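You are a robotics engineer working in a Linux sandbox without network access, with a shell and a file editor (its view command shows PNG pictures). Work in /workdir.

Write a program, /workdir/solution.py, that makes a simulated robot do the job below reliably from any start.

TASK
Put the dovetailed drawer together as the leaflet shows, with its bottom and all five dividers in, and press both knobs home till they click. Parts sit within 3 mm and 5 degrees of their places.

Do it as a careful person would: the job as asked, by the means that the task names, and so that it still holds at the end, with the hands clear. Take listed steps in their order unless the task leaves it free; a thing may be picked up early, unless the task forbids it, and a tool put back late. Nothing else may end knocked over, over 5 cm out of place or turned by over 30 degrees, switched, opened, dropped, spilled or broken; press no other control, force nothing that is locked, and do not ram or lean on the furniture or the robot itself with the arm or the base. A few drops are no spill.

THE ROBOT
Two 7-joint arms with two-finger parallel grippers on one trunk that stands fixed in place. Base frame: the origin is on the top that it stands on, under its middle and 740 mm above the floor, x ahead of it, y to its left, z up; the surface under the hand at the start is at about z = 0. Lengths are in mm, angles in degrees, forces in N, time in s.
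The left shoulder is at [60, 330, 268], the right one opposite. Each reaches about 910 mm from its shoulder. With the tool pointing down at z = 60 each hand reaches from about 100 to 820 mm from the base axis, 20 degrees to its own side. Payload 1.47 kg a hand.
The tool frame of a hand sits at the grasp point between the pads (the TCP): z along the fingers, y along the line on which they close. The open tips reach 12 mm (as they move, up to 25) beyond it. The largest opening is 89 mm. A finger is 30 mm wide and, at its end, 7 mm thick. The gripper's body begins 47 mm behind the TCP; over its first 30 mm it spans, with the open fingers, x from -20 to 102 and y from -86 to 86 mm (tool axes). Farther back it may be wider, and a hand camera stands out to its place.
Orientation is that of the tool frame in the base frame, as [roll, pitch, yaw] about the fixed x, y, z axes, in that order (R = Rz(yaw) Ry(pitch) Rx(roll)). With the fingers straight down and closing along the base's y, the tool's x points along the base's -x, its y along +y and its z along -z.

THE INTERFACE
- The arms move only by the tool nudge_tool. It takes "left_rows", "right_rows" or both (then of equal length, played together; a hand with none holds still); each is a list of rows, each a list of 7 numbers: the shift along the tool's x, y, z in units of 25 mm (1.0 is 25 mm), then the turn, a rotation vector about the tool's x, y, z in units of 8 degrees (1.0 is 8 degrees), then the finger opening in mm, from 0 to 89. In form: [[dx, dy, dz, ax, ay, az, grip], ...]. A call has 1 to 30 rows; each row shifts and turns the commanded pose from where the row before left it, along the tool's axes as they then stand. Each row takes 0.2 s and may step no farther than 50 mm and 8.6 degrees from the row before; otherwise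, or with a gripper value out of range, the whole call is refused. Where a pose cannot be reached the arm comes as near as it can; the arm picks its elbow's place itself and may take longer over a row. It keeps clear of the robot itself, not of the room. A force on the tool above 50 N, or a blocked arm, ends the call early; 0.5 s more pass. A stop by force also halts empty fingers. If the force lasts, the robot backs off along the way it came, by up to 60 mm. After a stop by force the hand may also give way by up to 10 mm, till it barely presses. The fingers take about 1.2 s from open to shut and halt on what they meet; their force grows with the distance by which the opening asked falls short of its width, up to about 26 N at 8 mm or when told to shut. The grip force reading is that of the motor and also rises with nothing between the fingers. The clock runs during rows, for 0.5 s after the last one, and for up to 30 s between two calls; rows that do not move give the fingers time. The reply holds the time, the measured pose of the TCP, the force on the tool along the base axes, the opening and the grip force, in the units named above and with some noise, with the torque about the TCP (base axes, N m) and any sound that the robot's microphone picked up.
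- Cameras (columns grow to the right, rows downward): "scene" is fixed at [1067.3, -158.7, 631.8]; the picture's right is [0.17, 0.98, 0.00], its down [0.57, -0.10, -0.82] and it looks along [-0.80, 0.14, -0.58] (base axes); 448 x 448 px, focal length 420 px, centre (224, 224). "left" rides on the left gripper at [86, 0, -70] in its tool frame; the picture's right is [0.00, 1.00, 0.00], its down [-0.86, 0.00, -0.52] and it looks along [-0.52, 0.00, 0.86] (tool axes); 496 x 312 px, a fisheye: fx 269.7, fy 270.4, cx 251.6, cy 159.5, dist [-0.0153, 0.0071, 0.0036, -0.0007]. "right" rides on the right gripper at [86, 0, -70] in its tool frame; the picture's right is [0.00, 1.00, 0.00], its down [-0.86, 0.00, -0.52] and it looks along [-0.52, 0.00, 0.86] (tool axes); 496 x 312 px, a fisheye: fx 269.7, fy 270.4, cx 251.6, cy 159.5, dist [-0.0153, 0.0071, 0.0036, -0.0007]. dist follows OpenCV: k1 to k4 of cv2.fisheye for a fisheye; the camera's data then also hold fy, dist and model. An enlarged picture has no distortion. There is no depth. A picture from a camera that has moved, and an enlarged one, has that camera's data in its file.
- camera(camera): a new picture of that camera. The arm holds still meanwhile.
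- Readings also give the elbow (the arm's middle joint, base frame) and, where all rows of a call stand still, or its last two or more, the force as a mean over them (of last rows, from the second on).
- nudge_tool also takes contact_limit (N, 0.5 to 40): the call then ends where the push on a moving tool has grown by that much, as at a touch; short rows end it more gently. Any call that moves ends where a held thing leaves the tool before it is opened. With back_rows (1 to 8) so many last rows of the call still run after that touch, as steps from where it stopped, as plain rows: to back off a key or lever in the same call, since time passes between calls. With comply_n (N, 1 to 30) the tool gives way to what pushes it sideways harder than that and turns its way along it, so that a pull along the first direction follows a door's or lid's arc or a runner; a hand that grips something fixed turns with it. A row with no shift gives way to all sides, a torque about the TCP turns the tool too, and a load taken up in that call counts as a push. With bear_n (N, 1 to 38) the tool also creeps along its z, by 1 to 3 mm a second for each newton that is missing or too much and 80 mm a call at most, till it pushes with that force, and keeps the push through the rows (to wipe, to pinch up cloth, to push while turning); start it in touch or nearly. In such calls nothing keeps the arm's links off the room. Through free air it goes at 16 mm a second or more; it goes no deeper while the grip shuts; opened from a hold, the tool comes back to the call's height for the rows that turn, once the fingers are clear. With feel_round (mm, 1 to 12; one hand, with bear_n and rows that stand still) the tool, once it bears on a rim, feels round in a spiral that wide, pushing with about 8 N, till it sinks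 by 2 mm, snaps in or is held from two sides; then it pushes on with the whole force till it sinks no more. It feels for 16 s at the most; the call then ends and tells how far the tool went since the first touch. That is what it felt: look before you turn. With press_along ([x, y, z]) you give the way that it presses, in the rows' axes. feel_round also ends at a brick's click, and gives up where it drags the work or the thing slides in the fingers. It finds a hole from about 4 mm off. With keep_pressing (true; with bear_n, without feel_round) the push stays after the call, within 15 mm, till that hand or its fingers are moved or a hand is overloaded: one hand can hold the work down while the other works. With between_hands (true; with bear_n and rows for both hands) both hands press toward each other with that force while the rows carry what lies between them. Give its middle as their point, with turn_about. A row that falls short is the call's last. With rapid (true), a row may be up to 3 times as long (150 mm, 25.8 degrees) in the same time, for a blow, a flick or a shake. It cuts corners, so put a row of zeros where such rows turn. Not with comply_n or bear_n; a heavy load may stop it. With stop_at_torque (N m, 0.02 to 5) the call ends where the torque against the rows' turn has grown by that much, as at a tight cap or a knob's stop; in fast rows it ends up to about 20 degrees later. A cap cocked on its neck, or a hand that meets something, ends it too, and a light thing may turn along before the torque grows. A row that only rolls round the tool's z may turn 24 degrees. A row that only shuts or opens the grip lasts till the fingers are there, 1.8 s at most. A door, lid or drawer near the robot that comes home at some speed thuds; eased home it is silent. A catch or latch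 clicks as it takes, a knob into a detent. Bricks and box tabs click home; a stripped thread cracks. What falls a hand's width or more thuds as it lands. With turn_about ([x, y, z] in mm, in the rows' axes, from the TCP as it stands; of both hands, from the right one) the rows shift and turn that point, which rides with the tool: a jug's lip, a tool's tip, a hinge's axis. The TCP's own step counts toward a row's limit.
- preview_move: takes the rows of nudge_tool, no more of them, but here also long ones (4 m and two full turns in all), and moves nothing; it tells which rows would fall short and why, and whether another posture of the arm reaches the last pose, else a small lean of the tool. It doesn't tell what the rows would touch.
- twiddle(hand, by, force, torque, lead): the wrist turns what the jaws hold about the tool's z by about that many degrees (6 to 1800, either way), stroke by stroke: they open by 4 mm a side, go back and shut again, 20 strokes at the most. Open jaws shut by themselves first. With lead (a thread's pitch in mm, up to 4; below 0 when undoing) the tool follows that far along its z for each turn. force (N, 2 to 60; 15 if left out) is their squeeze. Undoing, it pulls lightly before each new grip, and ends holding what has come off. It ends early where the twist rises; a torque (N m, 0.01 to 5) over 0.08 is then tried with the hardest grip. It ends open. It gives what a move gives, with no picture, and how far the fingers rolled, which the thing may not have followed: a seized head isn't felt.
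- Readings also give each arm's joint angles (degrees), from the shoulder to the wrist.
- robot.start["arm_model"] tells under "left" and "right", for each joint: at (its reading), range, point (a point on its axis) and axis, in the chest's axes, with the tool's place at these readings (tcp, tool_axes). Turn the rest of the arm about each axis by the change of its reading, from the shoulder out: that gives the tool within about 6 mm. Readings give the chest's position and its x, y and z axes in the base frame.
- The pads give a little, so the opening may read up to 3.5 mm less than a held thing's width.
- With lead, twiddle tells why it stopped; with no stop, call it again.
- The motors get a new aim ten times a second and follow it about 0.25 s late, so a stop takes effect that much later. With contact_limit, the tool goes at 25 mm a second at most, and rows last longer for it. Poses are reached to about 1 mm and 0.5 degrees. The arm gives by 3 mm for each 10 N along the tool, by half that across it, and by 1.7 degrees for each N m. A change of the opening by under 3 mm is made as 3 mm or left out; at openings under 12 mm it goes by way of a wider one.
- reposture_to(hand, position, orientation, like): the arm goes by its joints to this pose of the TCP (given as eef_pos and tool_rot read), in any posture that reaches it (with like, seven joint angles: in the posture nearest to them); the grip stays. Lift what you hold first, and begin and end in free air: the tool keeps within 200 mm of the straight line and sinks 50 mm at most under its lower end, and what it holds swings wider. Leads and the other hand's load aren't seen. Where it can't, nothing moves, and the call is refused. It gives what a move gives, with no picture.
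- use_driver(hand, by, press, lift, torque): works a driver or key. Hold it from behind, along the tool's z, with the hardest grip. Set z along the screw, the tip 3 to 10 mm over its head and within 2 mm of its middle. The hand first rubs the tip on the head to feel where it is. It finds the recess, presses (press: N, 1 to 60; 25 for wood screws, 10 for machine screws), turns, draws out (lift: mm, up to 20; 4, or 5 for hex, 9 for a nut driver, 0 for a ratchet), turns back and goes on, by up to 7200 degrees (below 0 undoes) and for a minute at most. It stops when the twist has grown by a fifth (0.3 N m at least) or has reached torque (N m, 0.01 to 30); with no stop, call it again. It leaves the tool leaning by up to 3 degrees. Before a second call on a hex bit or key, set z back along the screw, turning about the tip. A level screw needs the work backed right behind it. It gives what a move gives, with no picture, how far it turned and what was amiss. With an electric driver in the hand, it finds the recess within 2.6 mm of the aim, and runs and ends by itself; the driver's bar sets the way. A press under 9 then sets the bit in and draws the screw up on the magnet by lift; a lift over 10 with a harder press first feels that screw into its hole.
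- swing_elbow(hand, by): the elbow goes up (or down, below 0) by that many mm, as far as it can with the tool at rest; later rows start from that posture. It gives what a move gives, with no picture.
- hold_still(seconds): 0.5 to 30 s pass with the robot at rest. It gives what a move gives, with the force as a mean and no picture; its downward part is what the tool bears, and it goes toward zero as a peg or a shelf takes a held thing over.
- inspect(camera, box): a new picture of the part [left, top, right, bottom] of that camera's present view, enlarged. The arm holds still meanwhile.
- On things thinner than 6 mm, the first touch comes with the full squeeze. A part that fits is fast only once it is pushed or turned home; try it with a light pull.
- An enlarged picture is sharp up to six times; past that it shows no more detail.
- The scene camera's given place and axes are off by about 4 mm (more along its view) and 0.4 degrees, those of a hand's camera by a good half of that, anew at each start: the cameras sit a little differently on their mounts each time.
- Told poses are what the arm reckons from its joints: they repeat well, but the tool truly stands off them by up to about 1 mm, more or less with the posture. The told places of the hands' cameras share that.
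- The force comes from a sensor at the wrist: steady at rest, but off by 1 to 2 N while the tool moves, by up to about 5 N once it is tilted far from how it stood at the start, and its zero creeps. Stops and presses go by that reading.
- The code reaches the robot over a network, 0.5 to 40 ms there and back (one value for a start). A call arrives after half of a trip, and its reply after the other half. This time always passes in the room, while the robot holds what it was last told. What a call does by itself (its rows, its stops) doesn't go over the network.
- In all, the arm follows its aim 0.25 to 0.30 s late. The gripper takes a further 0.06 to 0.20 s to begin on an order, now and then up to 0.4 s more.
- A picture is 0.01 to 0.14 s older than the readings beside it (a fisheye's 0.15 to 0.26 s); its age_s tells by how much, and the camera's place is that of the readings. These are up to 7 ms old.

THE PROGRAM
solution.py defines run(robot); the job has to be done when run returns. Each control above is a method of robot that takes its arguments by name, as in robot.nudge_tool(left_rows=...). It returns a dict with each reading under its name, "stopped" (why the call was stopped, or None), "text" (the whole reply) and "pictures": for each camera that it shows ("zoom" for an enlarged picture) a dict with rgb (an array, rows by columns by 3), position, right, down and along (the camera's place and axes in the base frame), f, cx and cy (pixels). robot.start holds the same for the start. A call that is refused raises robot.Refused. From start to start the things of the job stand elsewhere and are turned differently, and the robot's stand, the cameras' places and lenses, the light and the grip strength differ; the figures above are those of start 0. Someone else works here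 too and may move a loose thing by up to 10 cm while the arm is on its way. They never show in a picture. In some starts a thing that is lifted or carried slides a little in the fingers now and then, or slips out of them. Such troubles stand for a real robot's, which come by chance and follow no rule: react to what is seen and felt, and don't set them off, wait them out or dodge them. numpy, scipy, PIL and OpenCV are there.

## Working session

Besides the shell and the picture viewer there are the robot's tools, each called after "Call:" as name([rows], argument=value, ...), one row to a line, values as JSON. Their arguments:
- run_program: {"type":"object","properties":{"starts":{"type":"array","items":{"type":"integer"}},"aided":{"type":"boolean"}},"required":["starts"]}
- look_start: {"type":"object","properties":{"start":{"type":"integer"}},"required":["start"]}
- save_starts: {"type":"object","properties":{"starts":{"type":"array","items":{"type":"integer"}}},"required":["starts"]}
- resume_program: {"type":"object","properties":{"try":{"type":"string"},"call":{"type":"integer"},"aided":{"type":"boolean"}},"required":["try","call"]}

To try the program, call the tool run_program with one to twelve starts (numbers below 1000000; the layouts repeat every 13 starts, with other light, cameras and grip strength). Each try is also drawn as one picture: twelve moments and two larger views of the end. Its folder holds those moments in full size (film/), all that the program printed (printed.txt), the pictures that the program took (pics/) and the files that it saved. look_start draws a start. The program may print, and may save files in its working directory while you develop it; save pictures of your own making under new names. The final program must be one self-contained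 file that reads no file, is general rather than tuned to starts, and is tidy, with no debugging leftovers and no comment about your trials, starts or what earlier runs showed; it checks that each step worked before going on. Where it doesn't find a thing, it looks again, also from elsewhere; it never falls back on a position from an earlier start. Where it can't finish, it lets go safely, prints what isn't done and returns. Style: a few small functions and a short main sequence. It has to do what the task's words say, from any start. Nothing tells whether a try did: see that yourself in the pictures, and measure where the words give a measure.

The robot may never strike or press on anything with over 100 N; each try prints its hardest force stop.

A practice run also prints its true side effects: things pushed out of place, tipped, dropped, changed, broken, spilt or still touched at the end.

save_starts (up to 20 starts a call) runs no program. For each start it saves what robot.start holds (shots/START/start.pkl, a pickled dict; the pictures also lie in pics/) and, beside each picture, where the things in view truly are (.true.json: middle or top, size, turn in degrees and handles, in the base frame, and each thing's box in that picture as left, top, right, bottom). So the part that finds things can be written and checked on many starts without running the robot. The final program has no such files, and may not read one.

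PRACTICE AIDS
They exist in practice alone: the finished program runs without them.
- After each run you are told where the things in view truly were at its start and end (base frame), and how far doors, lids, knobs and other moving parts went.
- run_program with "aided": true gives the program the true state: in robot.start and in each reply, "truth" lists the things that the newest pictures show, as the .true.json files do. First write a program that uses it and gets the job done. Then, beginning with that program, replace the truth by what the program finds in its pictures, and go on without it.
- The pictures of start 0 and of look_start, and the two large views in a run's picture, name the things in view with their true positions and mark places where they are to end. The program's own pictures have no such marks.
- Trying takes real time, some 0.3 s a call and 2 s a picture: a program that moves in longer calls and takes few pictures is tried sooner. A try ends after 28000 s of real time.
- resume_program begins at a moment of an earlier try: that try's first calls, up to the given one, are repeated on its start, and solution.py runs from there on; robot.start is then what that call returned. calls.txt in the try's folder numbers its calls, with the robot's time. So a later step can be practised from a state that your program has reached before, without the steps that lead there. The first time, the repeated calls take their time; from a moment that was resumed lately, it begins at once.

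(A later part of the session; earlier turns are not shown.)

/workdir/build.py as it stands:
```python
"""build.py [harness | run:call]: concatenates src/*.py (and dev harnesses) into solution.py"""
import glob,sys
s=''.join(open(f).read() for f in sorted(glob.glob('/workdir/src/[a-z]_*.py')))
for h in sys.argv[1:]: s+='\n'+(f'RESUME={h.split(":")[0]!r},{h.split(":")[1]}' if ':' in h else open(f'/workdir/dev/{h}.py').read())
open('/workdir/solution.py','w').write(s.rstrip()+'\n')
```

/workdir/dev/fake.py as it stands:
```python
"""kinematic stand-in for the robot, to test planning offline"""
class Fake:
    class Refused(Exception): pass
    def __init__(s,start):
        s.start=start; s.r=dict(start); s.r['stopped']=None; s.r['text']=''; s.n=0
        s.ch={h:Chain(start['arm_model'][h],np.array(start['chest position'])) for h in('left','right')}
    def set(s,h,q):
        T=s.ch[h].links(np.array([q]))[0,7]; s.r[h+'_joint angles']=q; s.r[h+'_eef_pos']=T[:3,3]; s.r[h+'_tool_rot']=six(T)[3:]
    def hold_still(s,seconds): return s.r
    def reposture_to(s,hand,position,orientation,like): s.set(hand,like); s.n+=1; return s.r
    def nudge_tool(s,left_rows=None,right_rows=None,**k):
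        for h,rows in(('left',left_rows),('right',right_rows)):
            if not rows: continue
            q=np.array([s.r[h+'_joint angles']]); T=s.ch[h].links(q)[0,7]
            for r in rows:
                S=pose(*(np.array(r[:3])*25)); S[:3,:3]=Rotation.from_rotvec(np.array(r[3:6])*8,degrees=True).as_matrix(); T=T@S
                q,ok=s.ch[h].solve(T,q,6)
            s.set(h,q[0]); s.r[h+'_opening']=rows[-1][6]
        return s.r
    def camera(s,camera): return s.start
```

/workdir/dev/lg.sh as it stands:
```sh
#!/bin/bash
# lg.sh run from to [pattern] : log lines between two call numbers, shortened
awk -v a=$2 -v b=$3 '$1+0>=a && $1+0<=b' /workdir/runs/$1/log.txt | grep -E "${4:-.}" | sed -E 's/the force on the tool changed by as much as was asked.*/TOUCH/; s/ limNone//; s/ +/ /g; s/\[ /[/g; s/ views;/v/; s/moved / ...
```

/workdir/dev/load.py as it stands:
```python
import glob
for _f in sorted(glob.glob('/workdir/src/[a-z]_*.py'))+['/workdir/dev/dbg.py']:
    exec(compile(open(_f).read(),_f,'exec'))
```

```bash
cd /workdir; python3 build.py trace; python3 dev/smoke.py 32 | tail -3 | cut -c1-250; rm -rf /tmp/src_v5; cp -r src /tmp/src_v5
```

```text
homes [159. 603.] [ 159. -602.] front:0ll left side:0ll right sid:2rr bottom:2lr back:0rr long divi:0rr long divi:0rr short div:0rr short div:0rr short div:0rr knob:2ll knob:300 knob:3ll knob:3ll The drawer is together, and both knobs are home.
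calls 1060 t 0.0
32 site [ 263.4  -38.2    0.     0.    -0.  -165. ] 106s
```

Call:
run_program(starts=[45,46,47,48,49,50,51,52,53,54,55,56], aided=true)

```text
start 45: the program ran to its end; ended at 1142 s after 896 calls; force stops 0; side effects: dr bottom is still touched; picture: runs/029_start45/film.png
truly, at the start (base frame, mm): oak drawer front middle [230.0, -92.0, 31.0], turned -96.0 degrees; left drawer side middle [339.0, -268.0, 31.0], turned -119.0 degrees; right drawer side middle [327.0, -346.0, 31.0], turned -81.0 degrees; drawer back middle [364.0, -425.0, 25.0], turned -6.0 degrees; plywood drawer bottom middle [428.0, 205.0, 84.0], turned -67.0 degrees; long divider middle [365.0, 179.0, 32.0], turned -67.0 degrees; long divider middle [398.0, 193.0, 32.0], turned -67.0 degrees; short divider middle [265.0, 138.0, 32.0], turned -67.0 degrees; short divider middle [298.0, 151.0, 32.0], turned -67.0 degrees; short divider middle [331.0, 165.0, 32.0], turned -67.0 degrees; walnut knob middle [430.0, -52.0, 10.0], turned 93.0 degrees; walnut knob middle [100.0, -423.0, 10.0], turned -39.0 degrees; knob block middle [185.0, -320.0, 8.0], turned -90.0 degrees; divider rack middle [348.0, 172.0, 13.0], turned -67.0 degrees; dovetailed drawer leaflet middle [596.0, -125.0, 133.0], turned -91.0 degrees; cup hinge middle [395.0, 347.0, 38.0], turned -99.0 degrees
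truly, at the end (base frame, mm): oak drawer front middle [308.0, -119.0, 31.0], turned 11.0 degrees; left drawer side middle [197.0, -62.0, 31.0], turned 11.0 degrees; right drawer side middle [389.0, -24.0, 31.0], turned 11.0 degrees; drawer back middle [364.0, -425.0, 25.0], turned -6.0 degrees; plywood drawer bottom middle [153.0, 584.0, 335.0], turned 70.0 degrees; long divider middle [365.0, 179.0, 32.0], turned -67.0 degrees; long divider middle [398.0, 193.0, 32.0], turned -67.0 degrees; short divider middle [265.0, 138.0, 32.0], turned -67.0 degrees; short divider middle [298.0, 152.0, 32.0], turned -67.0 degrees; short divider middle [332.0, 165.0, 32.0], turned -67.0 degrees; walnut knob middle [430.0, -52.0, 10.0], turned 93.0 degrees; walnut knob middle [100.0, -423.0, 10.0], turned -39.0 degrees; laminated door panel middle [305.0, 565.0, 9.0], turned -90.0 degrees
truly, parts that move: way bar (green end pushed in: it drives in; red: o slides from -5 (shut) to 5 (open) mm: 5 at the start, 5 to 5 on the way, 5 at the end; electric cross screwdriver shaft turns from 0 (shut) to 360 (open) degrees: -0 at the start, -0 to -0 on the way, -0 at the end
Setback: the drawer is not where it was. @589
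Setback: the bottom does not go in. @886
Setback: no arm can bring the bottom to its place. @892
Setback: no arm can bring the bottom to its place. @892
ENDED 892 SystemError('too many setbacks')
calls 892 t 1141.8

start 46: the program ran to its end; ended at 2104 s after 1177 calls; force stops 0; side effects: dr side right is still touched; picture: runs/029_start46/film.png
truly, at the start (base frame, mm): oak drawer front middle [150.0, -67.0, 31.0], turned -82.0 degrees; left drawer side middle [297.0, -222.0, 31.0], turned -88.0 degrees; right drawer side middle [317.0, -267.0, 31.0], turned -94.0 degrees; drawer back middle [322.0, -318.0, 25.0], turned -7.0 degrees; plywood drawer bottom middle [340.0, 220.0, 84.0], turned -95.0 degrees; long divider middle [271.0, 225.0, 32.0], turned -95.0 degrees; long divider middle [307.0, 222.0, 32.0], turned -95.0 degrees; short divider middle [164.0, 235.0, 32.0], turned -95.0 degrees; short divider middle [200.0, 232.0, 32.0], turned -95.0 degrees; short divider middle [235.0, 228.0, 32.0], turned -95.0 degrees; walnut knob middle [37.0, -220.0, 10.0], turned -127.0 degrees; walnut knob middle [270.0, -172.0, 10.0], turned -58.0 degrees; dovetailed drawer leaflet middle [557.0, -163.0, 133.0], turned -91.0 degrees; divider rack middle [253.0, 227.0, 13.0], turned -95.0 degrees; knob block middle [185.0, -270.0, 8.0], turned -90.0 degrees; cup hinge middle [395.0, 397.0, 38.0], turned -99.0 degrees
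truly, at the end (base frame, mm): oak drawer front middle [321.0, 33.0, 31.0], turned 180.0 degrees; left drawer side middle [300.0, -247.0, 15.0], turned -93.0 degrees; right drawer side middle [318.0, -304.0, 14.0], turned -93.0 degrees; drawer back middle [320.0, -346.0, 6.0], turned -3.0 degrees; plywood drawer bottom middle [340.0, 220.0, 84.0], turned -95.0 degrees; long divider middle [271.0, 225.0, 32.0], turned -95.0 degrees; long divider middle [307.0, 222.0, 32.0], turned -95.0 degrees; short divider middle [164.0, 235.0, 32.0], turned -95.0 degrees; short divider middle [200.0, 232.0, 32.0], turned -95.0 degrees; short divider middle [235.0, 228.0, 32.0], turned -95.0 degrees; walnut knob middle [37.0, -220.0, 10.0], turned -127.0 degrees; walnut knob middle [270.0, -172.0, 10.0], turned -58.0 degrees; knob block middle [185.0, -270.0, 8.0], turned -90.0 degrees; dovetailed drawer leaflet middle [561.0, -226.0, 133.0], turned -96.0 degrees; hinge screw middle [145.0, 599.0, 18.0], turned 90.0 degrees; hinge screw middle [145.0, 631.0, 18.0], turned 90.0 degrees
truly, parts that move: way bar (green end pushed in: it drives in; red: o slides from -5 (shut) to 5 (open) mm: 5 at the start, 5 to 5 on the way, 5 at the end
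Setback: the left side is not where it was. @249
Setback: the fingers meet something on their way to the left side. @584
Setback: the fingers meet something on their way to the left side. @824
Setback: the fingers meet something on their way to the left side. @1171
ENDED 1171 SystemError('too many setbacks')
calls 1171 t 2104.3

start 47: the program ran to its end; ended at 1529 s after 1215 calls; force stops 0; side effects: none; picture: runs/029_start47/film.png
truly, at the start (base frame, mm): oak drawer front middle [292.0, 240.0, 31.0], turned 38.0 degrees; left drawer side middle [239.0, 344.0, 31.0], turned 71.0 degrees; right drawer side middle [340.0, 490.0, 31.0], turned 35.0 degrees; drawer back middle [399.0, 526.0, 25.0], turned 143.0 degrees; plywood drawer bottom middle [12.0, 185.0, 84.0], turned 52.0 degrees; long divider middle [66.0, 142.0, 32.0], turned 52.0 degrees; long divider middle [38.0, 164.0, 32.0], turned 52.0 degrees; short divider middle [151.0, 75.0, 32.0], turned 52.0 degrees; short divider middle [123.0, 97.0, 32.0], turned 52.0 degrees; short divider middle [94.0, 120.0, 32.0], turned 52.0 degrees; walnut knob middle [175.0, 271.0, 10.0], turned -129.0 degrees; walnut knob middle [127.0, 424.0, 10.0], turned 33.0 degrees; knob block middle [414.0, 392.0, 8.0], turned 45.0 degrees; dovetailed drawer leaflet middle [46.0, 582.0, 133.0], turned 42.0 degrees
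truly, at the end (base frame, mm): oak drawer front middle [402.0, 224.0, 31.0], turned 166.0 degrees; left drawer side middle [479.0, 127.0, 31.0], turned 166.0 degrees; right drawer side middle [288.0, 173.0, 31.0], turned 166.0 degrees; drawer back middle [369.0, 96.0, 37.0], turned -13.0 degrees; plywood drawer bottom middle [382.0, 146.0, 10.0], turned -14.0 degrees; long divider middle [381.0, 140.0, 32.0], turned 166.0 degrees; long divider middle [390.0, 178.0, 32.0], turned 166.0 degrees; short divider middle [341.0, 170.0, 32.0], turned -104.0 degrees; short divider middle [429.0, 148.0, 32.0], turned -104.0 degrees; short divider middle [385.0, 159.0, 32.0], turned -104.0 degrees; walnut knob middle [173.0, 273.0, 10.0], turned -177.0 degrees; walnut knob middle [452.0, 228.0, 35.0], turned -13.0 degrees; cup hinge middle [-150.0, 13.0, 38.0], turned 57.0 degrees; cup hinge middle [-206.0, 69.0, 38.0], turned 36.0 degrees; hinge cover middle [-47.0, -90.0, 5.0], turned 40.0 degrees; laminated door panel middle [-297.0, -148.0, 9.0], turned 45.0 degrees
Setback: the knob is not where it was. @1207
Setback: the left arm finds no way back. @1208
Setback: the left arm finds no way back. @1208
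Setback: the left arm finds no way back. @1208
ENDED 1208 SystemError('too many setbacks')
calls 1208 t 1529.3

start 48: the program ran to its end; ended at 1560 s after 920 calls; force stops 0; side effects: none; picture: runs/029_start48/film.png
truly, at the start (base frame, mm): oak drawer front middle [179.0, -53.0, 31.0], turned -67.0 degrees; left drawer side middle [314.0, -213.0, 31.0], turned -78.0 degrees; right drawer side middle [368.0, -271.0, 31.0], turned -85.0 degrees; drawer back middle [330.0, -378.0, 25.0], turned 6.0 degrees; plywood drawer bottom middle [426.0, 214.0, 84.0], turned -80.0 degrees; long divider middle [358.0, 202.0, 32.0], turned -80.0 degrees; long divider middle [393.0, 208.0, 32.0], turned -80.0 degrees; short divider middle [252.0, 183.0, 32.0], turned -80.0 degrees; short divider middle [287.0, 189.0, 32.0], turned -80.0 degrees; short divider middle [322.0, 196.0, 32.0], turned -80.0 degrees; walnut knob middle [275.0, 30.0, 10.0], turned -97.0 degrees; walnut knob middle [365.0, 60.0, 10.0], turned -161.0 degrees; dovetailed drawer leaflet middle [581.0, -94.0, 133.0], turned -88.0 degrees; divider rack middle [340.0, 199.0, 13.0], turned -80.0 degrees; knob block middle [185.0, -270.0, 8.0], turned -90.0 degrees; cup hinge middle [395.0, 397.0, 38.0], turned -99.0 degrees
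truly, at the end (base frame, mm): oak drawer front middle [345.0, -155.0, 31.0], turned 14.0 degrees; left drawer side middle [232.0, -104.0, 31.0], turned 14.0 degrees; right drawer side middle [422.0, -55.0, 31.0], turned 14.0 degrees; drawer back middle [330.0, -378.0, 25.0], turned 6.0 degrees; plywood drawer bottom middle [326.0, -75.0, 10.0], turned -166.0 degrees; long divider middle [358.0, 202.0, 32.0], turned -80.0 degrees; long divider middle [393.0, 208.0, 32.0], turned -80.0 degrees; short divider middle [252.0, 183.0, 32.0], turned -80.0 degrees; short divider middle [287.0, 189.0, 32.0], turned -80.0 degrees; short divider middle [322.0, 196.0, 32.0], turned -80.0 degrees; walnut knob middle [275.0, 30.0, 10.0], turned -97.0 degrees; walnut knob middle [365.0, 60.0, 10.0], turned -161.0 degrees; divider rack middle [340.0, 199.0, 13.0], turned -80.0 degrees; dovetailed drawer leaflet middle [581.0, -94.0, 133.0], turned -88.0 degrees; knob block middle [185.0, -270.0, 8.0], turned -90.0 degrees; cup hinge middle [315.0, 397.0, 38.0], turned -78.0 degrees
truly, parts that move: way bar (green end pushed in: it drives in; red: o slides from -5 (shut) to 5 (open) mm: 5 at the start, 5 to 5 on the way, 5 at the end
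Setback: the right side has slipped out of the left hand. @289
Setback: the bottom is not in its seat. @657
Setback: no arm can bring the bottom to its place. @795
Setback: no arm can bring the bottom to its place. @919
ENDED 919 SystemError('too many setbacks')
calls 919 t 1559.6

start 49: the program ran to its end; ended at 1550 s after 898 calls; force stops 0; side effects: none; picture: runs/029_start49/film.png
truly, at the start (base frame, mm): oak drawer front middle [236.0, -123.0, 31.0], turned -68.0 degrees; left drawer side middle [398.0, -252.0, 31.0], turned -73.0 degrees; right drawer side middle [395.0, -349.0, 31.0], turned -89.0 degrees; drawer back middle [406.0, -412.0, 25.0], turned -10.0 degrees; plywood drawer bottom middle [352.0, 201.0, 84.0], turned -64.0 degrees; long divider middle [291.0, 171.0, 32.0], turned -64.0 degrees; long divider middle [323.0, 187.0, 32.0], turned -64.0 degrees; short divider middle [194.0, 123.0, 32.0], turned -64.0 degrees; short divider middle [226.0, 139.0, 32.0], turned -64.0 degrees; short divider middle [258.0, 155.0, 32.0], turned -64.0 degrees; walnut knob middle [371.0, -163.0, 10.0], turned 0.0 degrees; walnut knob middle [452.0, -190.0, 10.0], turned -121.0 degrees; divider rack middle [274.0, 163.0, 13.0], turned -64.0 degrees; cup hinge middle [365.0, 347.0, 38.0], turned -78.0 degrees; cup hinge middle [445.0, 347.0, 38.0], turned -99.0 degrees; hinge cover middle [282.0, 347.0, 5.0], turned -84.0 degrees
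truly, at the end (base frame, mm): oak drawer front middle [382.0, 37.0, 31.0], turned -180.0 degrees; left drawer side middle [480.0, -40.0, 31.0], turned -180.0 degrees; right drawer side middle [284.0, -41.0, 31.0], turned -180.0 degrees; drawer back middle [406.0, -412.0, 25.0], turned -10.0 degrees; plywood drawer bottom middle [383.0, -44.0, 10.0], turned -180.0 degrees; long divider middle [324.0, 188.0, 32.0], turned -64.0 degrees; short divider middle [195.0, 124.0, 32.0], turned -64.0 degrees; short divider middle [227.0, 140.0, 32.0], turned -64.0 degrees; walnut knob middle [371.0, -163.0, 10.0], turned 0.0 degrees; walnut knob middle [452.0, -190.0, 10.0], turned -121.0 degrees; dovetailed drawer leaflet middle [626.0, -186.0, 133.0], turned -90.0 degrees; knob block middle [235.0, -320.0, 8.0], turned -90.0 degrees; divider rack middle [276.0, 164.0, 13.0], turned -64.0 degrees
truly, parts that move: way bar (green end pushed in: it drives in; red: o slides from -5 (shut) to 5 (open) mm: 5 at the start, 5 to 5 on the way, 5 at the end; electric cross screwdriver shaft turns from 0 (shut) to 360 (open) degrees: -0 at the start, -0 to -0 on the way, -0 at the end
Setback: the bottom is not in its seat. @475
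Setback: no arm can bring the bottom to its place. @622
Setback: no arm can bring the bottom to its place. @765
Setback: no arm can bring the bottom to its place. @898
ENDED 898 SystemError('too many setbacks')
calls 898 t 1549.7

start 50: the program ran to its end; ended at 1699 s after 1344 calls; force stops 0; side effects: none; picture: runs/029_start50/film.png
truly, at the start (base frame, mm): oak drawer front middle [208.0, -66.0, 31.0], turned -103.0 degrees; left drawer side middle [366.0, -177.0, 31.0], turned -84.0 degrees; right drawer side middle [349.0, -274.0, 31.0], turned -89.0 degrees; drawer back middle [278.0, -359.0, 25.0], turned 2.0 degrees; plywood drawer bottom middle [379.0, 160.0, 84.0], turned -99.0 degrees; long divider middle [311.0, 171.0, 32.0], turned -99.0 degrees; long divider middle [347.0, 165.0, 32.0], turned -99.0 degrees; short divider middle [204.0, 187.0, 32.0], turned -99.0 degrees; short divider middle [240.0, 182.0, 32.0], turned -99.0 degrees; short divider middle [275.0, 176.0, 32.0], turned -99.0 degrees; walnut knob middle [93.0, -186.0, 10.0], turned -166.0 degrees; walnut knob middle [120.0, -95.0, 10.0], turned -164.0 degrees; divider rack middle [293.0, 173.0, 13.0], turned -99.0 degrees; dovetailed drawer leaflet middle [555.0, -149.0, 133.0], turned -90.0 degrees; cup hinge middle [395.0, 397.0, 38.0], turned -99.0 degrees; cup hinge middle [315.0, 397.0, 38.0], turned -78.0 degrees
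truly, at the end (base frame, mm): oak drawer front middle [282.0, 3.0, 31.0], turned 179.0 degrees; left drawer side middle [379.0, -75.0, 31.0], turned 179.0 degrees; right drawer side middle [183.0, -72.0, 31.0], turned 179.0 degrees; drawer back middle [281.0, -130.0, 37.0], turned -1.0 degrees; plywood drawer bottom middle [281.0, -78.0, 10.0], turned 179.0 degrees; long divider middle [281.0, -84.0, 32.0], turned -1.0 degrees; long divider middle [281.0, -45.0, 32.0], turned -1.0 degrees; short divider middle [235.0, -64.0, 32.0], turned -91.0 degrees; short divider middle [327.0, -66.0, 32.0], turned -91.0 degrees; short divider middle [281.0, -65.0, 32.0], turned 89.0 degrees; walnut knob middle [235.0, 20.0, 35.0], turned -1.0 degrees; walnut knob middle [331.0, 18.0, 35.0], turned -1.0 degrees; hinge cover middle [232.0, 397.0, 5.0], turned -84.0 degrees
The drawer is together, and both knobs are home.
calls 1342 t 1699.3

start 51: the program ran to its end; ended at 1380 s after 842 calls; force stops 0; side effects: none; picture: runs/029_start51/film.png
truly, at the start (base frame, mm): oak drawer front middle [142.0, -50.0, 31.0], turned -92.0 degrees; left drawer side middle [247.0, -152.0, 31.0], turned -123.0 degrees; right drawer side middle [318.0, -271.0, 31.0], turned -85.0 degrees; drawer back middle [331.0, -320.0, 25.0], turned 0.0 degrees; plywood drawer bottom middle [364.0, 192.0, 84.0], turned -117.0 degrees; long divider middle [303.0, 224.0, 32.0], turned -117.0 degrees; long divider middle [335.0, 207.0, 32.0], turned -117.0 degrees; short divider middle [207.0, 273.0, 32.0], turned -117.0 degrees; short divider middle [239.0, 257.0, 32.0], turned -117.0 degrees; short divider middle [271.0, 240.0, 32.0], turned -117.0 degrees; walnut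 knob middle [202.0, 89.0, 10.0], turned 85.0 degrees; walnut knob middle [414.0, -384.0, 10.0], turned 82.0 degrees; dovetailed drawer leaflet middle [573.0, -94.0, 133.0], turned -93.0 degrees; divider rack middle [287.0, 232.0, 13.0], turned -117.0 degrees; cup hinge middle [395.0, 397.0, 38.0], turned -99.0 degrees; knob block middle [185.0, -270.0, 8.0], turned -90.0 degrees
truly, at the end (base frame, mm): oak drawer front middle [301.0, -95.0, 31.0], turned -15.0 degrees; left drawer side middle [227.0, 6.0, 31.0], turned -16.0 degrees; right drawer side middle [416.0, -47.0, 31.0], turned -16.0 degrees; drawer back middle [331.0, -320.0, 25.0], turned 0.0 degrees; plywood drawer bottom middle [323.0, -17.0, 10.0], turned 164.0 degrees; long divider middle [302.0, 224.0, 32.0], turned -117.0 degrees; long divider middle [334.0, 207.0, 32.0], turned -117.0 degrees; short divider middle [206.0, 273.0, 32.0], turned -117.0 degrees; short divider middle [238.0, 257.0, 32.0], turned -117.0 degrees; short divider middle [270.0, 240.0, 32.0], turned -117.0 degrees; walnut knob middle [202.0, 89.0, 10.0], turned 85.0 degrees; walnut knob middle [414.0, -384.0, 10.0], turned 82.0 degrees; divider rack middle [286.0, 232.0, 13.0], turned -117.0 degrees; hinge cover middle [170.0, 397.0, 5.0], turned -95.0 degrees; hinge cover middle [232.0, 397.0, 5.0], turned -84.0 degrees; cup hinge middle [315.0, 397.0, 38.0], turned -78.0 degrees
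truly, parts that move: way bar (green end pushed in: it drives in; red: o slides from -5 (shut) to 5 (open) mm: 5 at the start, 5 to 5 on the way, 5 at the end; electric cross screwdriver shaft turns from 0 (shut) to 360 (open) degrees: -0 at the start, -0 to -0 on the way, -0 at the end
Setback: the hands cannot meet with the bottom. @355
Setback: the bottom does not go home. @532
Setback: no arm can bring the bottom to its place. @691
Setback: no arm can bring the bottom to its place. @838
ENDED 838 SystemError('too many setbacks')
calls 838 t 1380.4

start 52: the program ran to its end; ended at 1257 s after 707 calls; force stops 0; side effects: none; picture: runs/029_start52/film.png
truly, at the start (base frame, mm): oak drawer front middle [326.0, -101.0, 31.0], turned 8.0 degrees; left drawer side middle [407.0, 84.0, 31.0], turned -6.0 degrees; right drawer side middle [541.0, 60.0, 31.0], turned -15.0 degrees; drawer back middle [611.0, 104.0, 25.0], turned 95.0 degrees; plywood drawer bottom middle [117.0, 170.0, 84.0], turned 23.0 degrees; long divider middle [144.0, 107.0, 32.0], turned 23.0 degrees; long divider middle [130.0, 140.0, 32.0], turned 23.0 degrees; short divider middle [187.0, 8.0, 32.0], turned 23.0 degrees; short divider middle [172.0, 41.0, 32.0], turned 23.0 degrees; short divider middle [158.0, 74.0, 32.0], turned 23.0 degrees; walnut knob middle [536.0, -174.0, 10.0], turned -55.0 degrees; walnut knob middle [261.0, -191.0, 10.0], turned -16.0 degrees; dovetailed drawer leaflet middle [399.0, 346.0, 133.0], turned -1.0 degrees; knob block middle [520.0, -65.0, 8.0], turned 0.0 degrees; divider rack middle [151.0, 91.0, 13.0], turned 23.0 degrees
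truly, at the end (base frame, mm): oak drawer front middle [359.0, -230.0, 31.0], turned 15.0 degrees; left drawer side middle [244.0, -181.0, 31.0], turned 15.0 degrees; right drawer side middle [433.0, -130.0, 31.0], turned 16.0 degrees; drawer back middle [611.0, 104.0, 25.0], turned 95.0 degrees; plywood drawer bottom middle [117.0, 170.0, 84.0], turned 23.0 degrees; long divider middle [144.0, 107.0, 32.0], turned 23.0 degrees; long divider middle [130.0, 140.0, 32.0], turned 23.0 degrees; short divider middle [187.0, 8.0, 32.0], turned 23.0 degrees; short divider middle [172.0, 41.0, 32.0], turned 23.0 degrees; short divider middle [158.0, 74.0, 32.0], turned 23.0 degrees; walnut knob middle [536.0, -174.0, 10.0], turned -55.0 degrees; walnut knob middle [298.0, 11.0, 10.0], turned 142.0 degrees; divider rack middle [151.0, 91.0, 13.0], turned 23.0 degrees; dovetailed drawer leaflet middle [399.0, 346.0, 133.0], turned -1.0 degrees; cup hinge middle [-147.0, 145.0, 38.0], turned -9.0 degrees; cup hinge middle [-147.0, 65.0, 38.0], turned 12.0 degrees
Setback: the right arm finds no clear way. @350
Setback: the right arm finds no clear way. @472
Setback: the right arm finds no clear way. @584
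Setback: the right arm finds no clear way. @707
ENDED 707 SystemError('too many setbacks')
calls 707 t 1256.8

start 53: the program ran to its end; ended at 1889 s after 1467 calls; force stops 1, the hardest at 50 N; side effects: dr long is still touched; picture: runs/029_start53/film.png
truly, at the start (base frame, mm): oak drawer front middle [238.0, -87.0, 31.0], turned -92.0 degrees; left drawer side middle [412.0, -253.0, 31.0], turned -73.0 degrees; right drawer side middle [355.0, -348.0, 31.0], turned -97.0 degrees; drawer back middle [290.0, -400.0, 25.0], turned 5.0 degrees; plywood drawer bottom middle [396.0, 201.0, 84.0], turned -61.0 degrees; long divider middle [336.0, 168.0, 32.0], turned -61.0 degrees; long divider middle [368.0, 186.0, 32.0], turned -61.0 degrees; short divider middle [242.0, 116.0, 32.0], turned -61.0 degrees; short divider middle [273.0, 134.0, 32.0], turned -61.0 degrees; short divider middle [305.0, 151.0, 32.0], turned -61.0 degrees; walnut knob middle [109.0, -159.0, 10.0], turned -50.0 degrees; walnut knob middle [302.0, -193.0, 10.0], turned -59.0 degrees; divider rack middle [320.0, 160.0, 13.0], turned -61.0 degrees; dovetailed drawer leaflet middle [625.0, -190.0, 133.0], turned -95.0 degrees; cup hinge middle [445.0, 347.0, 38.0], turned -99.0 degrees; cup hinge middle [365.0, 347.0, 38.0], turned -78.0 degrees
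truly, at the end (base frame, mm): oak drawer front middle [308.0, 13.0, 31.0], turned -165.0 degrees; left drawer side middle [423.0, -37.0, 31.0], turned -165.0 degrees; right drawer side middle [233.0, -88.0, 31.0], turned -166.0 degrees; drawer back middle [342.0, -117.0, 37.0], turned 15.0 degrees; plywood drawer bottom middle [329.0, -66.0, 10.0], turned -165.0 degrees; long divider middle [286.0, -85.0, 102.0], turned 15.0 degrees; long divider middle [320.0, -35.0, 32.0], turned 15.0 degrees; short divider middle [240.0, 127.0, 32.0], turned -62.0 degrees; short divider middle [269.0, 147.0, 32.0], turned -63.0 degrees; short divider middle [303.0, 162.0, 32.0], turned -63.0 degrees; walnut knob middle [109.0, -159.0, 10.0], turned -50.0 degrees; walnut knob middle [302.0, -193.0, 10.0], turned -59.0 degrees; knob block middle [235.0, -320.0, 8.0], turned -90.0 degrees; dovetailed drawer leaflet middle [625.0, -190.0, 133.0], turned -95.0 degrees; divider rack middle [319.0, 170.0, 13.0], turned -63.0 degrees; cup hinge middle [365.0, 347.0, 38.0], turned -78.0 degrees
truly, parts that move: way bar (green end pushed in: it drives in; red: o slides from -5 (shut) to 5 (open) mm: 5 at the start, 5 to 5 on the way, 5 at the end; electric cross screwdriver shaft turns from 0 (shut) to 360 (open) degrees: -0 at the start, -0 to -0 on the way, -0 at the end
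Setback: the long divider is not to be seen between the fingers. @1011
Setback: the long divider is not to be seen between the fingers. @1045
Setback: the long divider is not to be seen between the fingers. @1079
Setback: the long divider does not go in. @1467
ENDED 1467 SystemError('too many setbacks')
calls 1467 t 1888.7

start 54: the program ran to its end; ended at 1530 s after 1245 calls; force stops 0; side effects: none; picture: runs/029_start54/film.png
truly, at the start (base frame, mm): oak drawer front middle [200.0, -56.0, 31.0], turned -70.0 degrees; left drawer side middle [297.0, -239.0, 31.0], turned -102.0 degrees; right drawer side middle [342.0, -307.0, 31.0], turned -89.0 degrees; drawer back middle [287.0, -359.0, 25.0], turned 5.0 degrees; plywood drawer bottom middle [394.0, 169.0, 84.0], turned -123.0 degrees; long divider middle [336.0, 206.0, 32.0], turned -123.0 degrees; long divider middle [366.0, 187.0, 32.0], turned -123.0 degrees; short divider middle [245.0, 265.0, 32.0], turned -123.0 degrees; short divider middle [275.0, 245.0, 32.0], turned -123.0 degrees; short divider middle [306.0, 226.0, 32.0], turned -123.0 degrees; walnut knob middle [104.0, -68.0, 10.0], turned -131.0 degrees; walnut knob middle [313.0, -175.0, 10.0], turned -42.0 degrees; dovetailed drawer leaflet middle [571.0, -179.0, 133.0], turned -90.0 degrees; divider rack middle [321.0, 216.0, 13.0], turned -123.0 degrees; knob block middle [185.0, -270.0, 8.0], turned -90.0 degrees; cup hinge middle [395.0, 397.0, 38.0], turned -99.0 degrees
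truly, at the end (base frame, mm): oak drawer front middle [305.0, -76.0, 31.0], turned -15.0 degrees; left drawer side middle [230.0, 24.0, 31.0], turned -15.0 degrees; right drawer side middle [419.0, -28.0, 31.0], turned -15.0 degrees; drawer back middle [339.0, 52.0, 37.0], turned 165.0 degrees; plywood drawer bottom middle [326.0, 2.0, 10.0], turned 165.0 degrees; long divider middle [328.0, 9.0, 32.0], turned 165.0 degrees; long divider middle [318.0, -29.0, 32.0], turned 165.0 degrees; short divider middle [367.0, -22.0, 32.0], turned 75.0 degrees; short divider middle [279.0, 1.0, 32.0], turned -105.0 degrees; short divider middle [323.0, -10.0, 32.0], turned -106.0 degrees; walnut knob middle [347.0, -104.0, 35.0], turned 165.0 degrees; walnut knob middle [255.0, -78.0, 35.0], turned -15.0 degrees
The drawer is together, and both knobs are home.
calls 1245 t 1529.9

start 55: the program ran to its end; ended at 2037 s after 1707 calls; force stops 0; side effects: dr long is still touched; picture: runs/029_start55/film.png
truly, at the start (base frame, mm): oak drawer front middle [205.0, -61.0, 31.0], turned -73.0 degrees; left drawer side middle [331.0, -222.0, 31.0], turned -93.0 degrees; right drawer side middle [331.0, -276.0, 31.0], turned -85.0 degrees; drawer back middle [247.0, -353.0, 25.0], turned -1.0 degrees; plywood drawer bottom middle [339.0, 183.0, 84.0], turned -122.0 degrees; long divider middle [281.0, 220.0, 32.0], turned -122.0 degrees; long divider middle [311.0, 201.0, 32.0], turned -122.0 degrees; short divider middle [190.0, 278.0, 32.0], turned -122.0 degrees; short divider middle [220.0, 259.0, 32.0], turned -122.0 degrees; short divider middle [250.0, 239.0, 32.0], turned -122.0 degrees; walnut knob middle [464.0, -389.0, 10.0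], turned 160.0 degrees; walnut knob middle [89.0, -166.0, 10.0], turned -68.0 degrees; divider rack middle [266.0, 230.0, 13.0], turned -122.0 degrees; cup hinge middle [395.0, 397.0, 38.0], turned -99.0 degrees; dovetailed drawer leaflet middle [548.0, -75.0, 133.0], turned -98.0 degrees; cup hinge middle [315.0, 397.0, 38.0], turned -78.0 degrees
truly, at the end (base frame, mm): oak drawer front middle [264.0, -4.0, 31.0], turned -165.0 degrees; left drawer side middle [380.0, -53.0, 31.0], turned -164.0 degrees; right drawer side middle [190.0, -105.0, 31.0], turned -165.0 degrees; drawer back middle [300.0, -133.0, 37.0], turned 15.0 degrees; plywood drawer bottom middle [286.0, -83.0, 10.0], turned -165.0 degrees; long divider middle [242.0, -98.0, 102.0], turned -75.0 degrees; long divider middle [277.0, -51.0, 32.0], turned -165.0 degrees; short divider middle [190.0, 278.0, 32.0], turned -123.0 degrees; short divider middle [274.0, -137.0, 101.0], turned -165.0 degrees; short divider middle [262.0, -93.0, 101.0], turned 15.0 degrees; walnut knob middle [464.0, -389.0, 10.0], turned 160.0 degrees; walnut knob middle [89.0, -166.0, 10.0], turned -68.0 degrees; knob block middle [185.0, -270.0, 8.0], turned -90.0 degrees; dovetailed drawer leaflet middle [548.0, -75.0, 133.0], turned -98.0 degrees; divider rack middle [266.0, 229.0, 13.0], turned -123.0 degrees
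truly, parts that move: way bar (green end pushed in: it drives in; red: o slides from -5 (shut) to 5 (open) mm: 5 at the start, 5 to 5 on the way, 5 at the end
Setback: no arm can bring the short divider to its place. @1020
Setback: the short divider does not go in. @1297
Setback: the short divider does not go in. @1497
Setback: the short divider does not go in. @1698
ENDED 1698 SystemError('too many setbacks')
calls 1698 t 2036.7

start 56: the program ran to its end; ended at 1769 s after 1489 calls; force stops 0; side effects: none; picture: runs/029_start56/film.png
truly, at the start (base frame, mm): oak drawer front middle [147.0, -53.0, 31.0], turned -102.0 degrees; left drawer side middle [320.0, -261.0, 31.0], turned -92.0 degrees; right drawer side middle [278.0, -196.0, 31.0], turned -89.0 degrees; drawer back middle [348.0, -336.0, 25.0], turned -6.0 degrees; plywood drawer bottom middle [472.0, 229.0, 84.0], turned -71.0 degrees; long divider middle [407.0, 207.0, 32.0], turned -71.0 degrees; long divider middle [441.0, 218.0, 32.0], turned -71.0 degrees; short divider middle [305.0, 172.0, 32.0], turned -71.0 degrees; short divider middle [339.0, 183.0, 32.0], turned -71.0 degrees; short divider middle [373.0, 195.0, 32.0], turned -71.0 degrees; walnut knob middle [420.0, -91.0, 10.0], turned 104.0 degrees; walnut knob middle [220.0, -136.0, 10.0], turned -44.0 degrees; dovetailed drawer leaflet middle [568.0, -114.0, 133.0], turned -92.0 degrees; divider rack middle [390.0, 201.0, 13.0], turned -71.0 degrees; cup hinge middle [395.0, 397.0, 38.0], turned -99.0 degrees; cup hinge middle [315.0, 397.0, 38.0], turned -78.0 degrees
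truly, at the end (base frame, mm): oak drawer front middle [265.0, -61.0, 31.0], turned -16.0 degrees; left drawer side middle [191.0, 40.0, 31.0], turned -16.0 degrees; right drawer side middle [380.0, -14.0, 31.0], turned -16.0 degrees; drawer back middle [301.0, 67.0, 37.0], turned 164.0 degrees; plywood drawer bottom middle [286.0, 17.0, 10.0], turned 164.0 degrees; long divider middle [289.0, 23.0, 32.0], turned 164.0 degrees; long divider middle [278.0, -15.0, 32.0], turned -16.0 degrees; short divider middle [328.0, -8.0, 32.0], turned -106.0 degrees; short divider middle [240.0, 17.0, 32.0], turned 74.0 degrees; short divider middle [283.0, 4.0, 32.0], turned -106.0 degrees; walnut knob middle [214.0, -63.0, 35.0], turned -16.0 degrees; walnut knob middle [307.0, -89.0, 35.0], turned -16.0 degrees; laminated door panel middle [305.0, 615.0, 9.0], turned -90.0 degrees; hinge cover middle [170.0, 397.0, 5.0], turned -95.0 degrees; hinge cover middle [232.0, 397.0, 5.0], turned -84.0 degrees
The drawer is together, and both knobs are home.
calls 1487 t 1768.9
```

```bash
cd /workdir; cat dev/rf.py; for a in "48 636 657" "49 455 475" "51 485 532"; do set -- $a; echo "== $1"; W=250 dev/lg.sh 029_start$1 $2 $3 "LEFT|PROUD|FEEL|Setb|  bottom [01]|  front [01]|FIT#" | sed -E 's/(drawer|witness|left side|right side): \[[^]]*\]; ?//g' | tail -16; done
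```

```text
"""replay of logged fits: Replay(run).at(i) -> views,bodies,free,search"""
import os; os.environ['OPENBLAS_NUM_THREADS']='1'
exec(open('/workdir/dev/load.py').read()); exec(open('/workdir/dev/fake.py').read())
class Replay:
    def __init__(s,d):
        s.d=glob.glob(f'/workdir/runs/{d}')[0]; s.cell=Cell(Fake(pickle.load(open(s.d+'/start.pkl','rb')))); s.kit=Kit(); s.cell.parts=s.kit.parts
        s.B=s.kit.parts+[s.kit.drawer]+[x for a in s.cell.arms for x in(a.hand,a.camera,a.witness)]; s.F=pickle.load(open(s.d+'/fits.pkl','rb'))
        calls=[l.split() for l in open(s.d+'/calls.txt')]; shots=[int(c[0]) for c in calls if c[3] in('camera','inspect')]
        fs=sorted((f for f in glob.glob(s.d+'/pics/*.png') if '/000_' not in f),key=lambda f:int(os.path.basename(f).split('_')[0]))
        if 'runs/018' in s.d:
            ref=[int(l.split()[0]) for l in open(s.d+'/log.txt') if 'REFUSED' in l]
            for r in ref: shots=[n+(n>=r) for n in shots]
        shots=shots[-len(fs):]; s.files={f"{n:03d}_{os.path.basename(f)[:-4].split('_')[1]}":f for n,f in zip(shots,fs)}
    def set(s,snap):
        for b,(T,p,pv,bx) in zip(s.B,snap): b.local,b.parent,b.pivot,b.boxes=T,None if p is None else s.B[p],pv,bx
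    def pic(s,p): return dict(p,rgb=np.array(Image.open(s.files[p['file']]).convert('RGB')))
    def at(s,i,when='after'):
        f=s.F[i]; s.set(f[when])
        return [View(s.pic(p),s.B[c],{s.B[h]:T for h,T in H.items()}) for p,c,H in f['views']],s.cell.bodies,{s.B[k]:u for k,u in f['free'].items()},f['search']
if __name__=='__main__':
    os.path.exists('pics/m.png') and os.remove('pics/m.png')
    R=Replay(sys.argv[1]); ims=[]
    for i in map(int,sys.argv[2:]):
        V,B,free,_=R.at(i); sh=[b for b in B if len(b.points) and any(b.rides(f) for f in free)]
        ims+=[overlay(v,B,sh,1) for v in V]
    tile(ims,min(3,len(ims)))
== 48
643 1020s FIT#48 6v bottom: [0. 0.4 -0.6 0. -0.2 0.2];
643 1020s front 0.85 err [1.7 0.8 0. ] yaw 0.2 tilt 129
643 1020s bottom 1.00 err [-0.3 2.4 0.1] yaw 0.1 tilt 39
643 1020s LEFT bottom [-0.9 0.3] 2.7
653 1027s FIT#49 6v bottom: [-0. -0.4 2.4 -0. -0.5 -0.1];
653 1027s front 0.67 err [2.4 0.7 2.5] yaw 0.4 tilt 129
653 1027s bottom 0.29 err [-2.1 10. 2.5] yaw -1.0 tilt 38
653 1027s FIT#50 6v bottom: [0. -1.3 -0.1 -0. 0.2 1.2];
653 1027s front 0.96 err [2.6 1.8 -0. ] yaw -0.1 tilt 129
653 1027s bottom 0.14 err [-1.8 7.8 1.5] yaw -0.1 tilt 38
653 1027s FIT#51 6v bottom: [0. 0.1 0.5 -0. -0.5 -0.6];
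653 1027s front 0.59 err [2.7 2. -0.4] yaw 0.0 tilt 129
653 1027s bottom 0.36 err [-2.3 8.2 2.5] yaw -0.7 tilt 38
657 1037s Setback: the bottom is not in its seat. @657
== 49
461 664s FIT#46 6v bottom: [0. -0.9 -0.4 0.2 -0.2 0. ];
461 664s front 0.95 err [-0.6 0.5 -1.3] yaw -0.2 tilt 129
461 664s bottom 1.00 err [-0.1 -1.5 -0. ] yaw -0.4 tilt 141
461 664s LEFT bottom [0.3 -0.4] 1.9
471 671s FIT#47 6v bottom: [0. -0.1 -0.6 -0. -0.4 0.4];
471 671s front 0.69 err [-1.1 0.3 -1.1] yaw -0.2 tilt 129
471 671s bottom 0.32 err [-1.4 -7.1 -0.8] yaw 0.6 tilt 142
471 671s FIT#48 6v bottom: [0. -0. 1.4 -0. -0.8 0.8];
471 671s front 0.69 err [-1. 0.4 -0.8] yaw -0.2 tilt 129
471 671s bottom 0.38 err [-2. -7. 1.3] yaw 1.2 tilt 142
471 671s FIT#49 6v bottom: [0. 0. 0.3 0. 0.1 -0. ];
471 671s front 0.64 err [-1.1 -0. -0.8] yaw -0.2 tilt 129
471 671s bottom 0.38 err [-1.9 -7. 1.2] yaw 1.1 tilt 142
475 684s Setback: the bottom is not in its seat. @475
== 51
514 718s bottom 0.74 err [0.8 7.1 -7.6] yaw -0.9 tilt 38
514 718s FIT#39 6v bottom: [0. -0.1 -0.1 0. 0.3 0.1];
514 718s front 0.99 err [-0.7 0.7 -0.3] yaw -0.8 tilt 129
514 718s bottom 0.75 err [1.2 7.2 -7.6] yaw -0.6 tilt 38
514 718s PROUD bottom [-7.7 -7.8] 5.8
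525 728s FIT#40 6v bottom: [0. -0.9 2.5 0. -1.7 0.5];
525 728s front 0.98 err [-0.4 0.8 -0.3] yaw -0.9 tilt 129
525 728s bottom 0.61 err [-1.3 1.6 2.5] yaw -2.8 tilt 38
525 728s FIT#41 6v bottom: [-1.4 -3.8 6. 0. 0.6 1.7];
525 728s front 0.96 err [-0.4 0.7 -0.3] yaw -0.8 tilt 129
525 728s bottom 0.56 err [0.1 -1.1 5.9] yaw -0.2 tilt 38
525 728s FIT#42 6v bottom: [-0. -0.1 -0.7 -0. -0.5 0.1];
525 728s front 0.96 err [-0.4 0.8 -0.2] yaw -0.9 tilt 129
525 728s bottom 0.80 err [-0.6 -1.1 5.3] yaw -0.5 tilt 38
525 728s PROUD bottom [5.9 4.7] 6.9
532 748s Setback: the bottom does not go home. @532
```

```bash
cd /workdir; for s in 45 47 48 49 50 51 53 54 55 56; do echo "$s: $(awk '/>> (drop_in|slide_in|set_knob)/{if(n)printf "%s:%d/%s ",p,n,f; p=substr($5,1,4); if($4=="slide_in_bottom")p="bot"; n=0; f=""} /CORNER/{n++} /FEEL/{f=f"f"} /LEFT/{f=f"L"} END{printf "%s:%d/%s",p,n,f}' runs/029_start$s/log.txt)"; done; W=200 dev/lg.sh 029_start45 400 589 "CORNER|LEFT|FEEL|Setb" | cut -d' ' -f1,4- | awk 'NR%2==1' | head -48
```

```text
45: bot:81/Lffff bot:93/ bot:0/
47: bot:23/L long:23/L long:23/L shor:23/LfffL shor:23/LffffL shor:23/LffL knob:0/
48: bot:23/L bot:0/
49: bot:23/L bot:0/
50: bot:27/L long:56/L long:24/L shor:23/LfL shor:23/LfL shor:23/L knob:0/L
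51: bot:25/L bot:0/
53: bot:91/L long:25/L long:104/ long:110/
54: bot:53/L long:24/L long:26/L shor:23/LffL shor:24/L shor:24/L knob:0/L
55: bot:53/L long:23/L long:23/L shor:23/LfL shor:23/LfL shor:72/ shor:76/ shor:81/
56: bot:87/L long:24/L long:23/L shor:23/LffL shor:54/LfL shor:23/L knob:0/L
446 [1.4 -0.5 -1. 1.4 -0.5 0. ] [-0. -0.1 0. -0. -0.2 0.1]
448 [1.4 -0.5 -3. 1.4 -0.5 0. ] [0. -0.1 -0. 0. -0.1 -0.4]
450 [1.4 -0.5 -5. 1.4 -0.5 0. ] [-0.1 0. -0.4 -0.1 0.3 0.1]
452 [1.4 -0.5 -7. 1.4 -0.5 0. ] [-0. -0.1 0.2 -0. -0. 0.3]
454 [1.4 0.1 -8. 1.4 0.1 0. ] [0.1 -0. 1.4 0.1 -0.1 -0.1]
456 [1.4 1.3 -8. 1.4 1.3 0. ] [-0.1 -0. 0.3 -0.1 0.2 -0.1]
458 [1.4 1.9 -9. 1.4 1.9 0. ] [-0.2 -0.4 0.7 -0.2 -0.1 0.2]
460 [1.4 2.5 -10. 1.4 2.5 0. ] [-0.1 -0.4 2. -0.1 0.1 0.1]
462 [1.4 3.7 -1. 1.4 3.7 0. ] [-0.1 -0. -0.3 -0.1 0. 0.3]
464 [1.4 -4. -2. 1.4 -4. 0. ] [-0.1 0. -0.3 -0.1 0.1 0.2]
466 [1.4 -4. -4. 1.4 -4. 0. ] [0.1 -0.2 0.2 0.1 -0.1 -0.4]
468 [1.4 -4. -6. 1.4 -4. 0. ] [-0.1 -0. -0.2 -0.1 0.1 0.1]
470 [1.4 -4. -8. 1.4 -4. 0. ] [-0.1 0. -0.5 -0.1 0.1 0.2]
472 [1.4 -4. -10. 1.4 -4. 0. ] [0. 0. 0.1 0. 0.1 -0.4]
474 [0.9 -4. -10. 0.9 -4.5 -2. ] [-0.2 -0.1 -0.8 -0.2 -0. 0.3]
476 [-0.1 -4. -10. -0.1 -4.5 -4. ] [-0. -0.2 -0.2 -0. -0.2 -0.1]
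478 [-1.1 -4. -10. -1.1 -4.5 -6. ] [-0.1 0.1 -0.4 -0.1 0.2 0.4]
480 [-2.1 -4. -10. -2.1 -4.5 -8. ] [-0. 0.1 -0.2 -0. 0.2 0.3]
482 [-2.1 -4. -10. -2.1 -4.5 -10. ] [-0.1 0. 0.1 -0.1 0.1 2.1]
484 [-2.1 -4. -10. -2.1 -3.3 -10. ] [-0.1 -0. -0.1 -0.1 -0.2 2.3]
486 [-2.1 -4. -10. -2.1 -2.1 -10. ] [-0.1 -0.1 -0.2 -0.1 -0.6 1.7]
488 [-2.1 -4. -10. -2.1 -0.9 -10. ] [-0.1 -0. -0.2 -0.1 -0.4 1.5]
490 [-2.1 -4. -10. -2.1 -8. -1. ] [-0.2 -0.1 -0.9 -0.2 -0. 0.6]
492 [-2.1 -4. -10. -2.1 -8. -3. ] [0. -0.2 -0. 0. -0.1 -0.1]
494 [-2.1 -4. -10. -2.1 -8. -5. ] [-0.1 -0.2 -0.7 -0.1 -0. 0.2]
496 [-2.1 -4. -10. -2.1 -8. -7. ] [-0. -0.1 -0.2 -0. -0.2 0.1]
498 [-2.1 -4. -10. -2.1 -8. -9. ] [-0. 0.1 0.1 -0. 0.2 0.3]
500 [-1.4 -4. -10. -1.4 -8. -10. ] [-0. -0.1 0.1 -0. -0.1 1.4]
502 [-0.5 -4. -10. -0.5 -8.1 -10. ] [0.1 -0.1 0.6 0.1 -0.2 1.3]
510 139.3 138.4 [-0.3 2.1 1.3]
512 139.3 139.0 [-0.2 1.5 0.7]
553 [2.4 -0.5 -1. 2.4 -0.5 0. ] [-0.4 0.1 0. -0.4 0.1 1.2]
555 [2.4 -0.5 -3. 2.4 -0.5 0. ] [-0.2 0. 0.3 -0.2 0.3 -0.7]
557 [2.4 -0.5 -5. 2.4 -0.5 0. ] [-0.3 -0. 0.3 -0.3 0.5 -1.2]
559 [2.4 -0.5 -7. 2.4 -0.5 0. ] [-0.3 -0. -0.1 -0.3 0.7 -0.5]
561 [2.4 -0.5 -9. 2.4 -0.5 0. ] [-0.1 0. 0.7 -0.1 0.4 -1.9]
563 [2.4 -0.5 -10. 2.4 -1. -1. ] [-0.3 0.2 -0. -0.3 1.2 0.2]
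565 [1.4 -0.5 -10. 1.4 -0.4 -2. ] [-0.5 0. -0.4 -0.5 0.7 0.8]
567 [0.4 -0.5 -10. 0.4 -0.4 -4. ] [-0.4 0.1 0. -0.4 0.5 0.6]
569 [-0.6 -0.5 -10. -0.6 -0.4 -6. ] [-0.4 0.1 -0.2 -0.4 1.1 0.4]
571 [-1.6 -0.5 -10. -1.6 -0.4 -8. ] [-0.6 0. -0.4 -0.6 0.2 0.8]
573 [-2.1 -0.5 -10. -2.1 -0.4 -10. ] [-0.6 -0. 0. -0.6 0.4 0.8]
575 [-1.3 -0.5 -10. -1.3 -0.1 -10. ] [-0.7 -0. -0.4 -0.7 0.4 0.9]
589 the drawer is not where it was. @589
```

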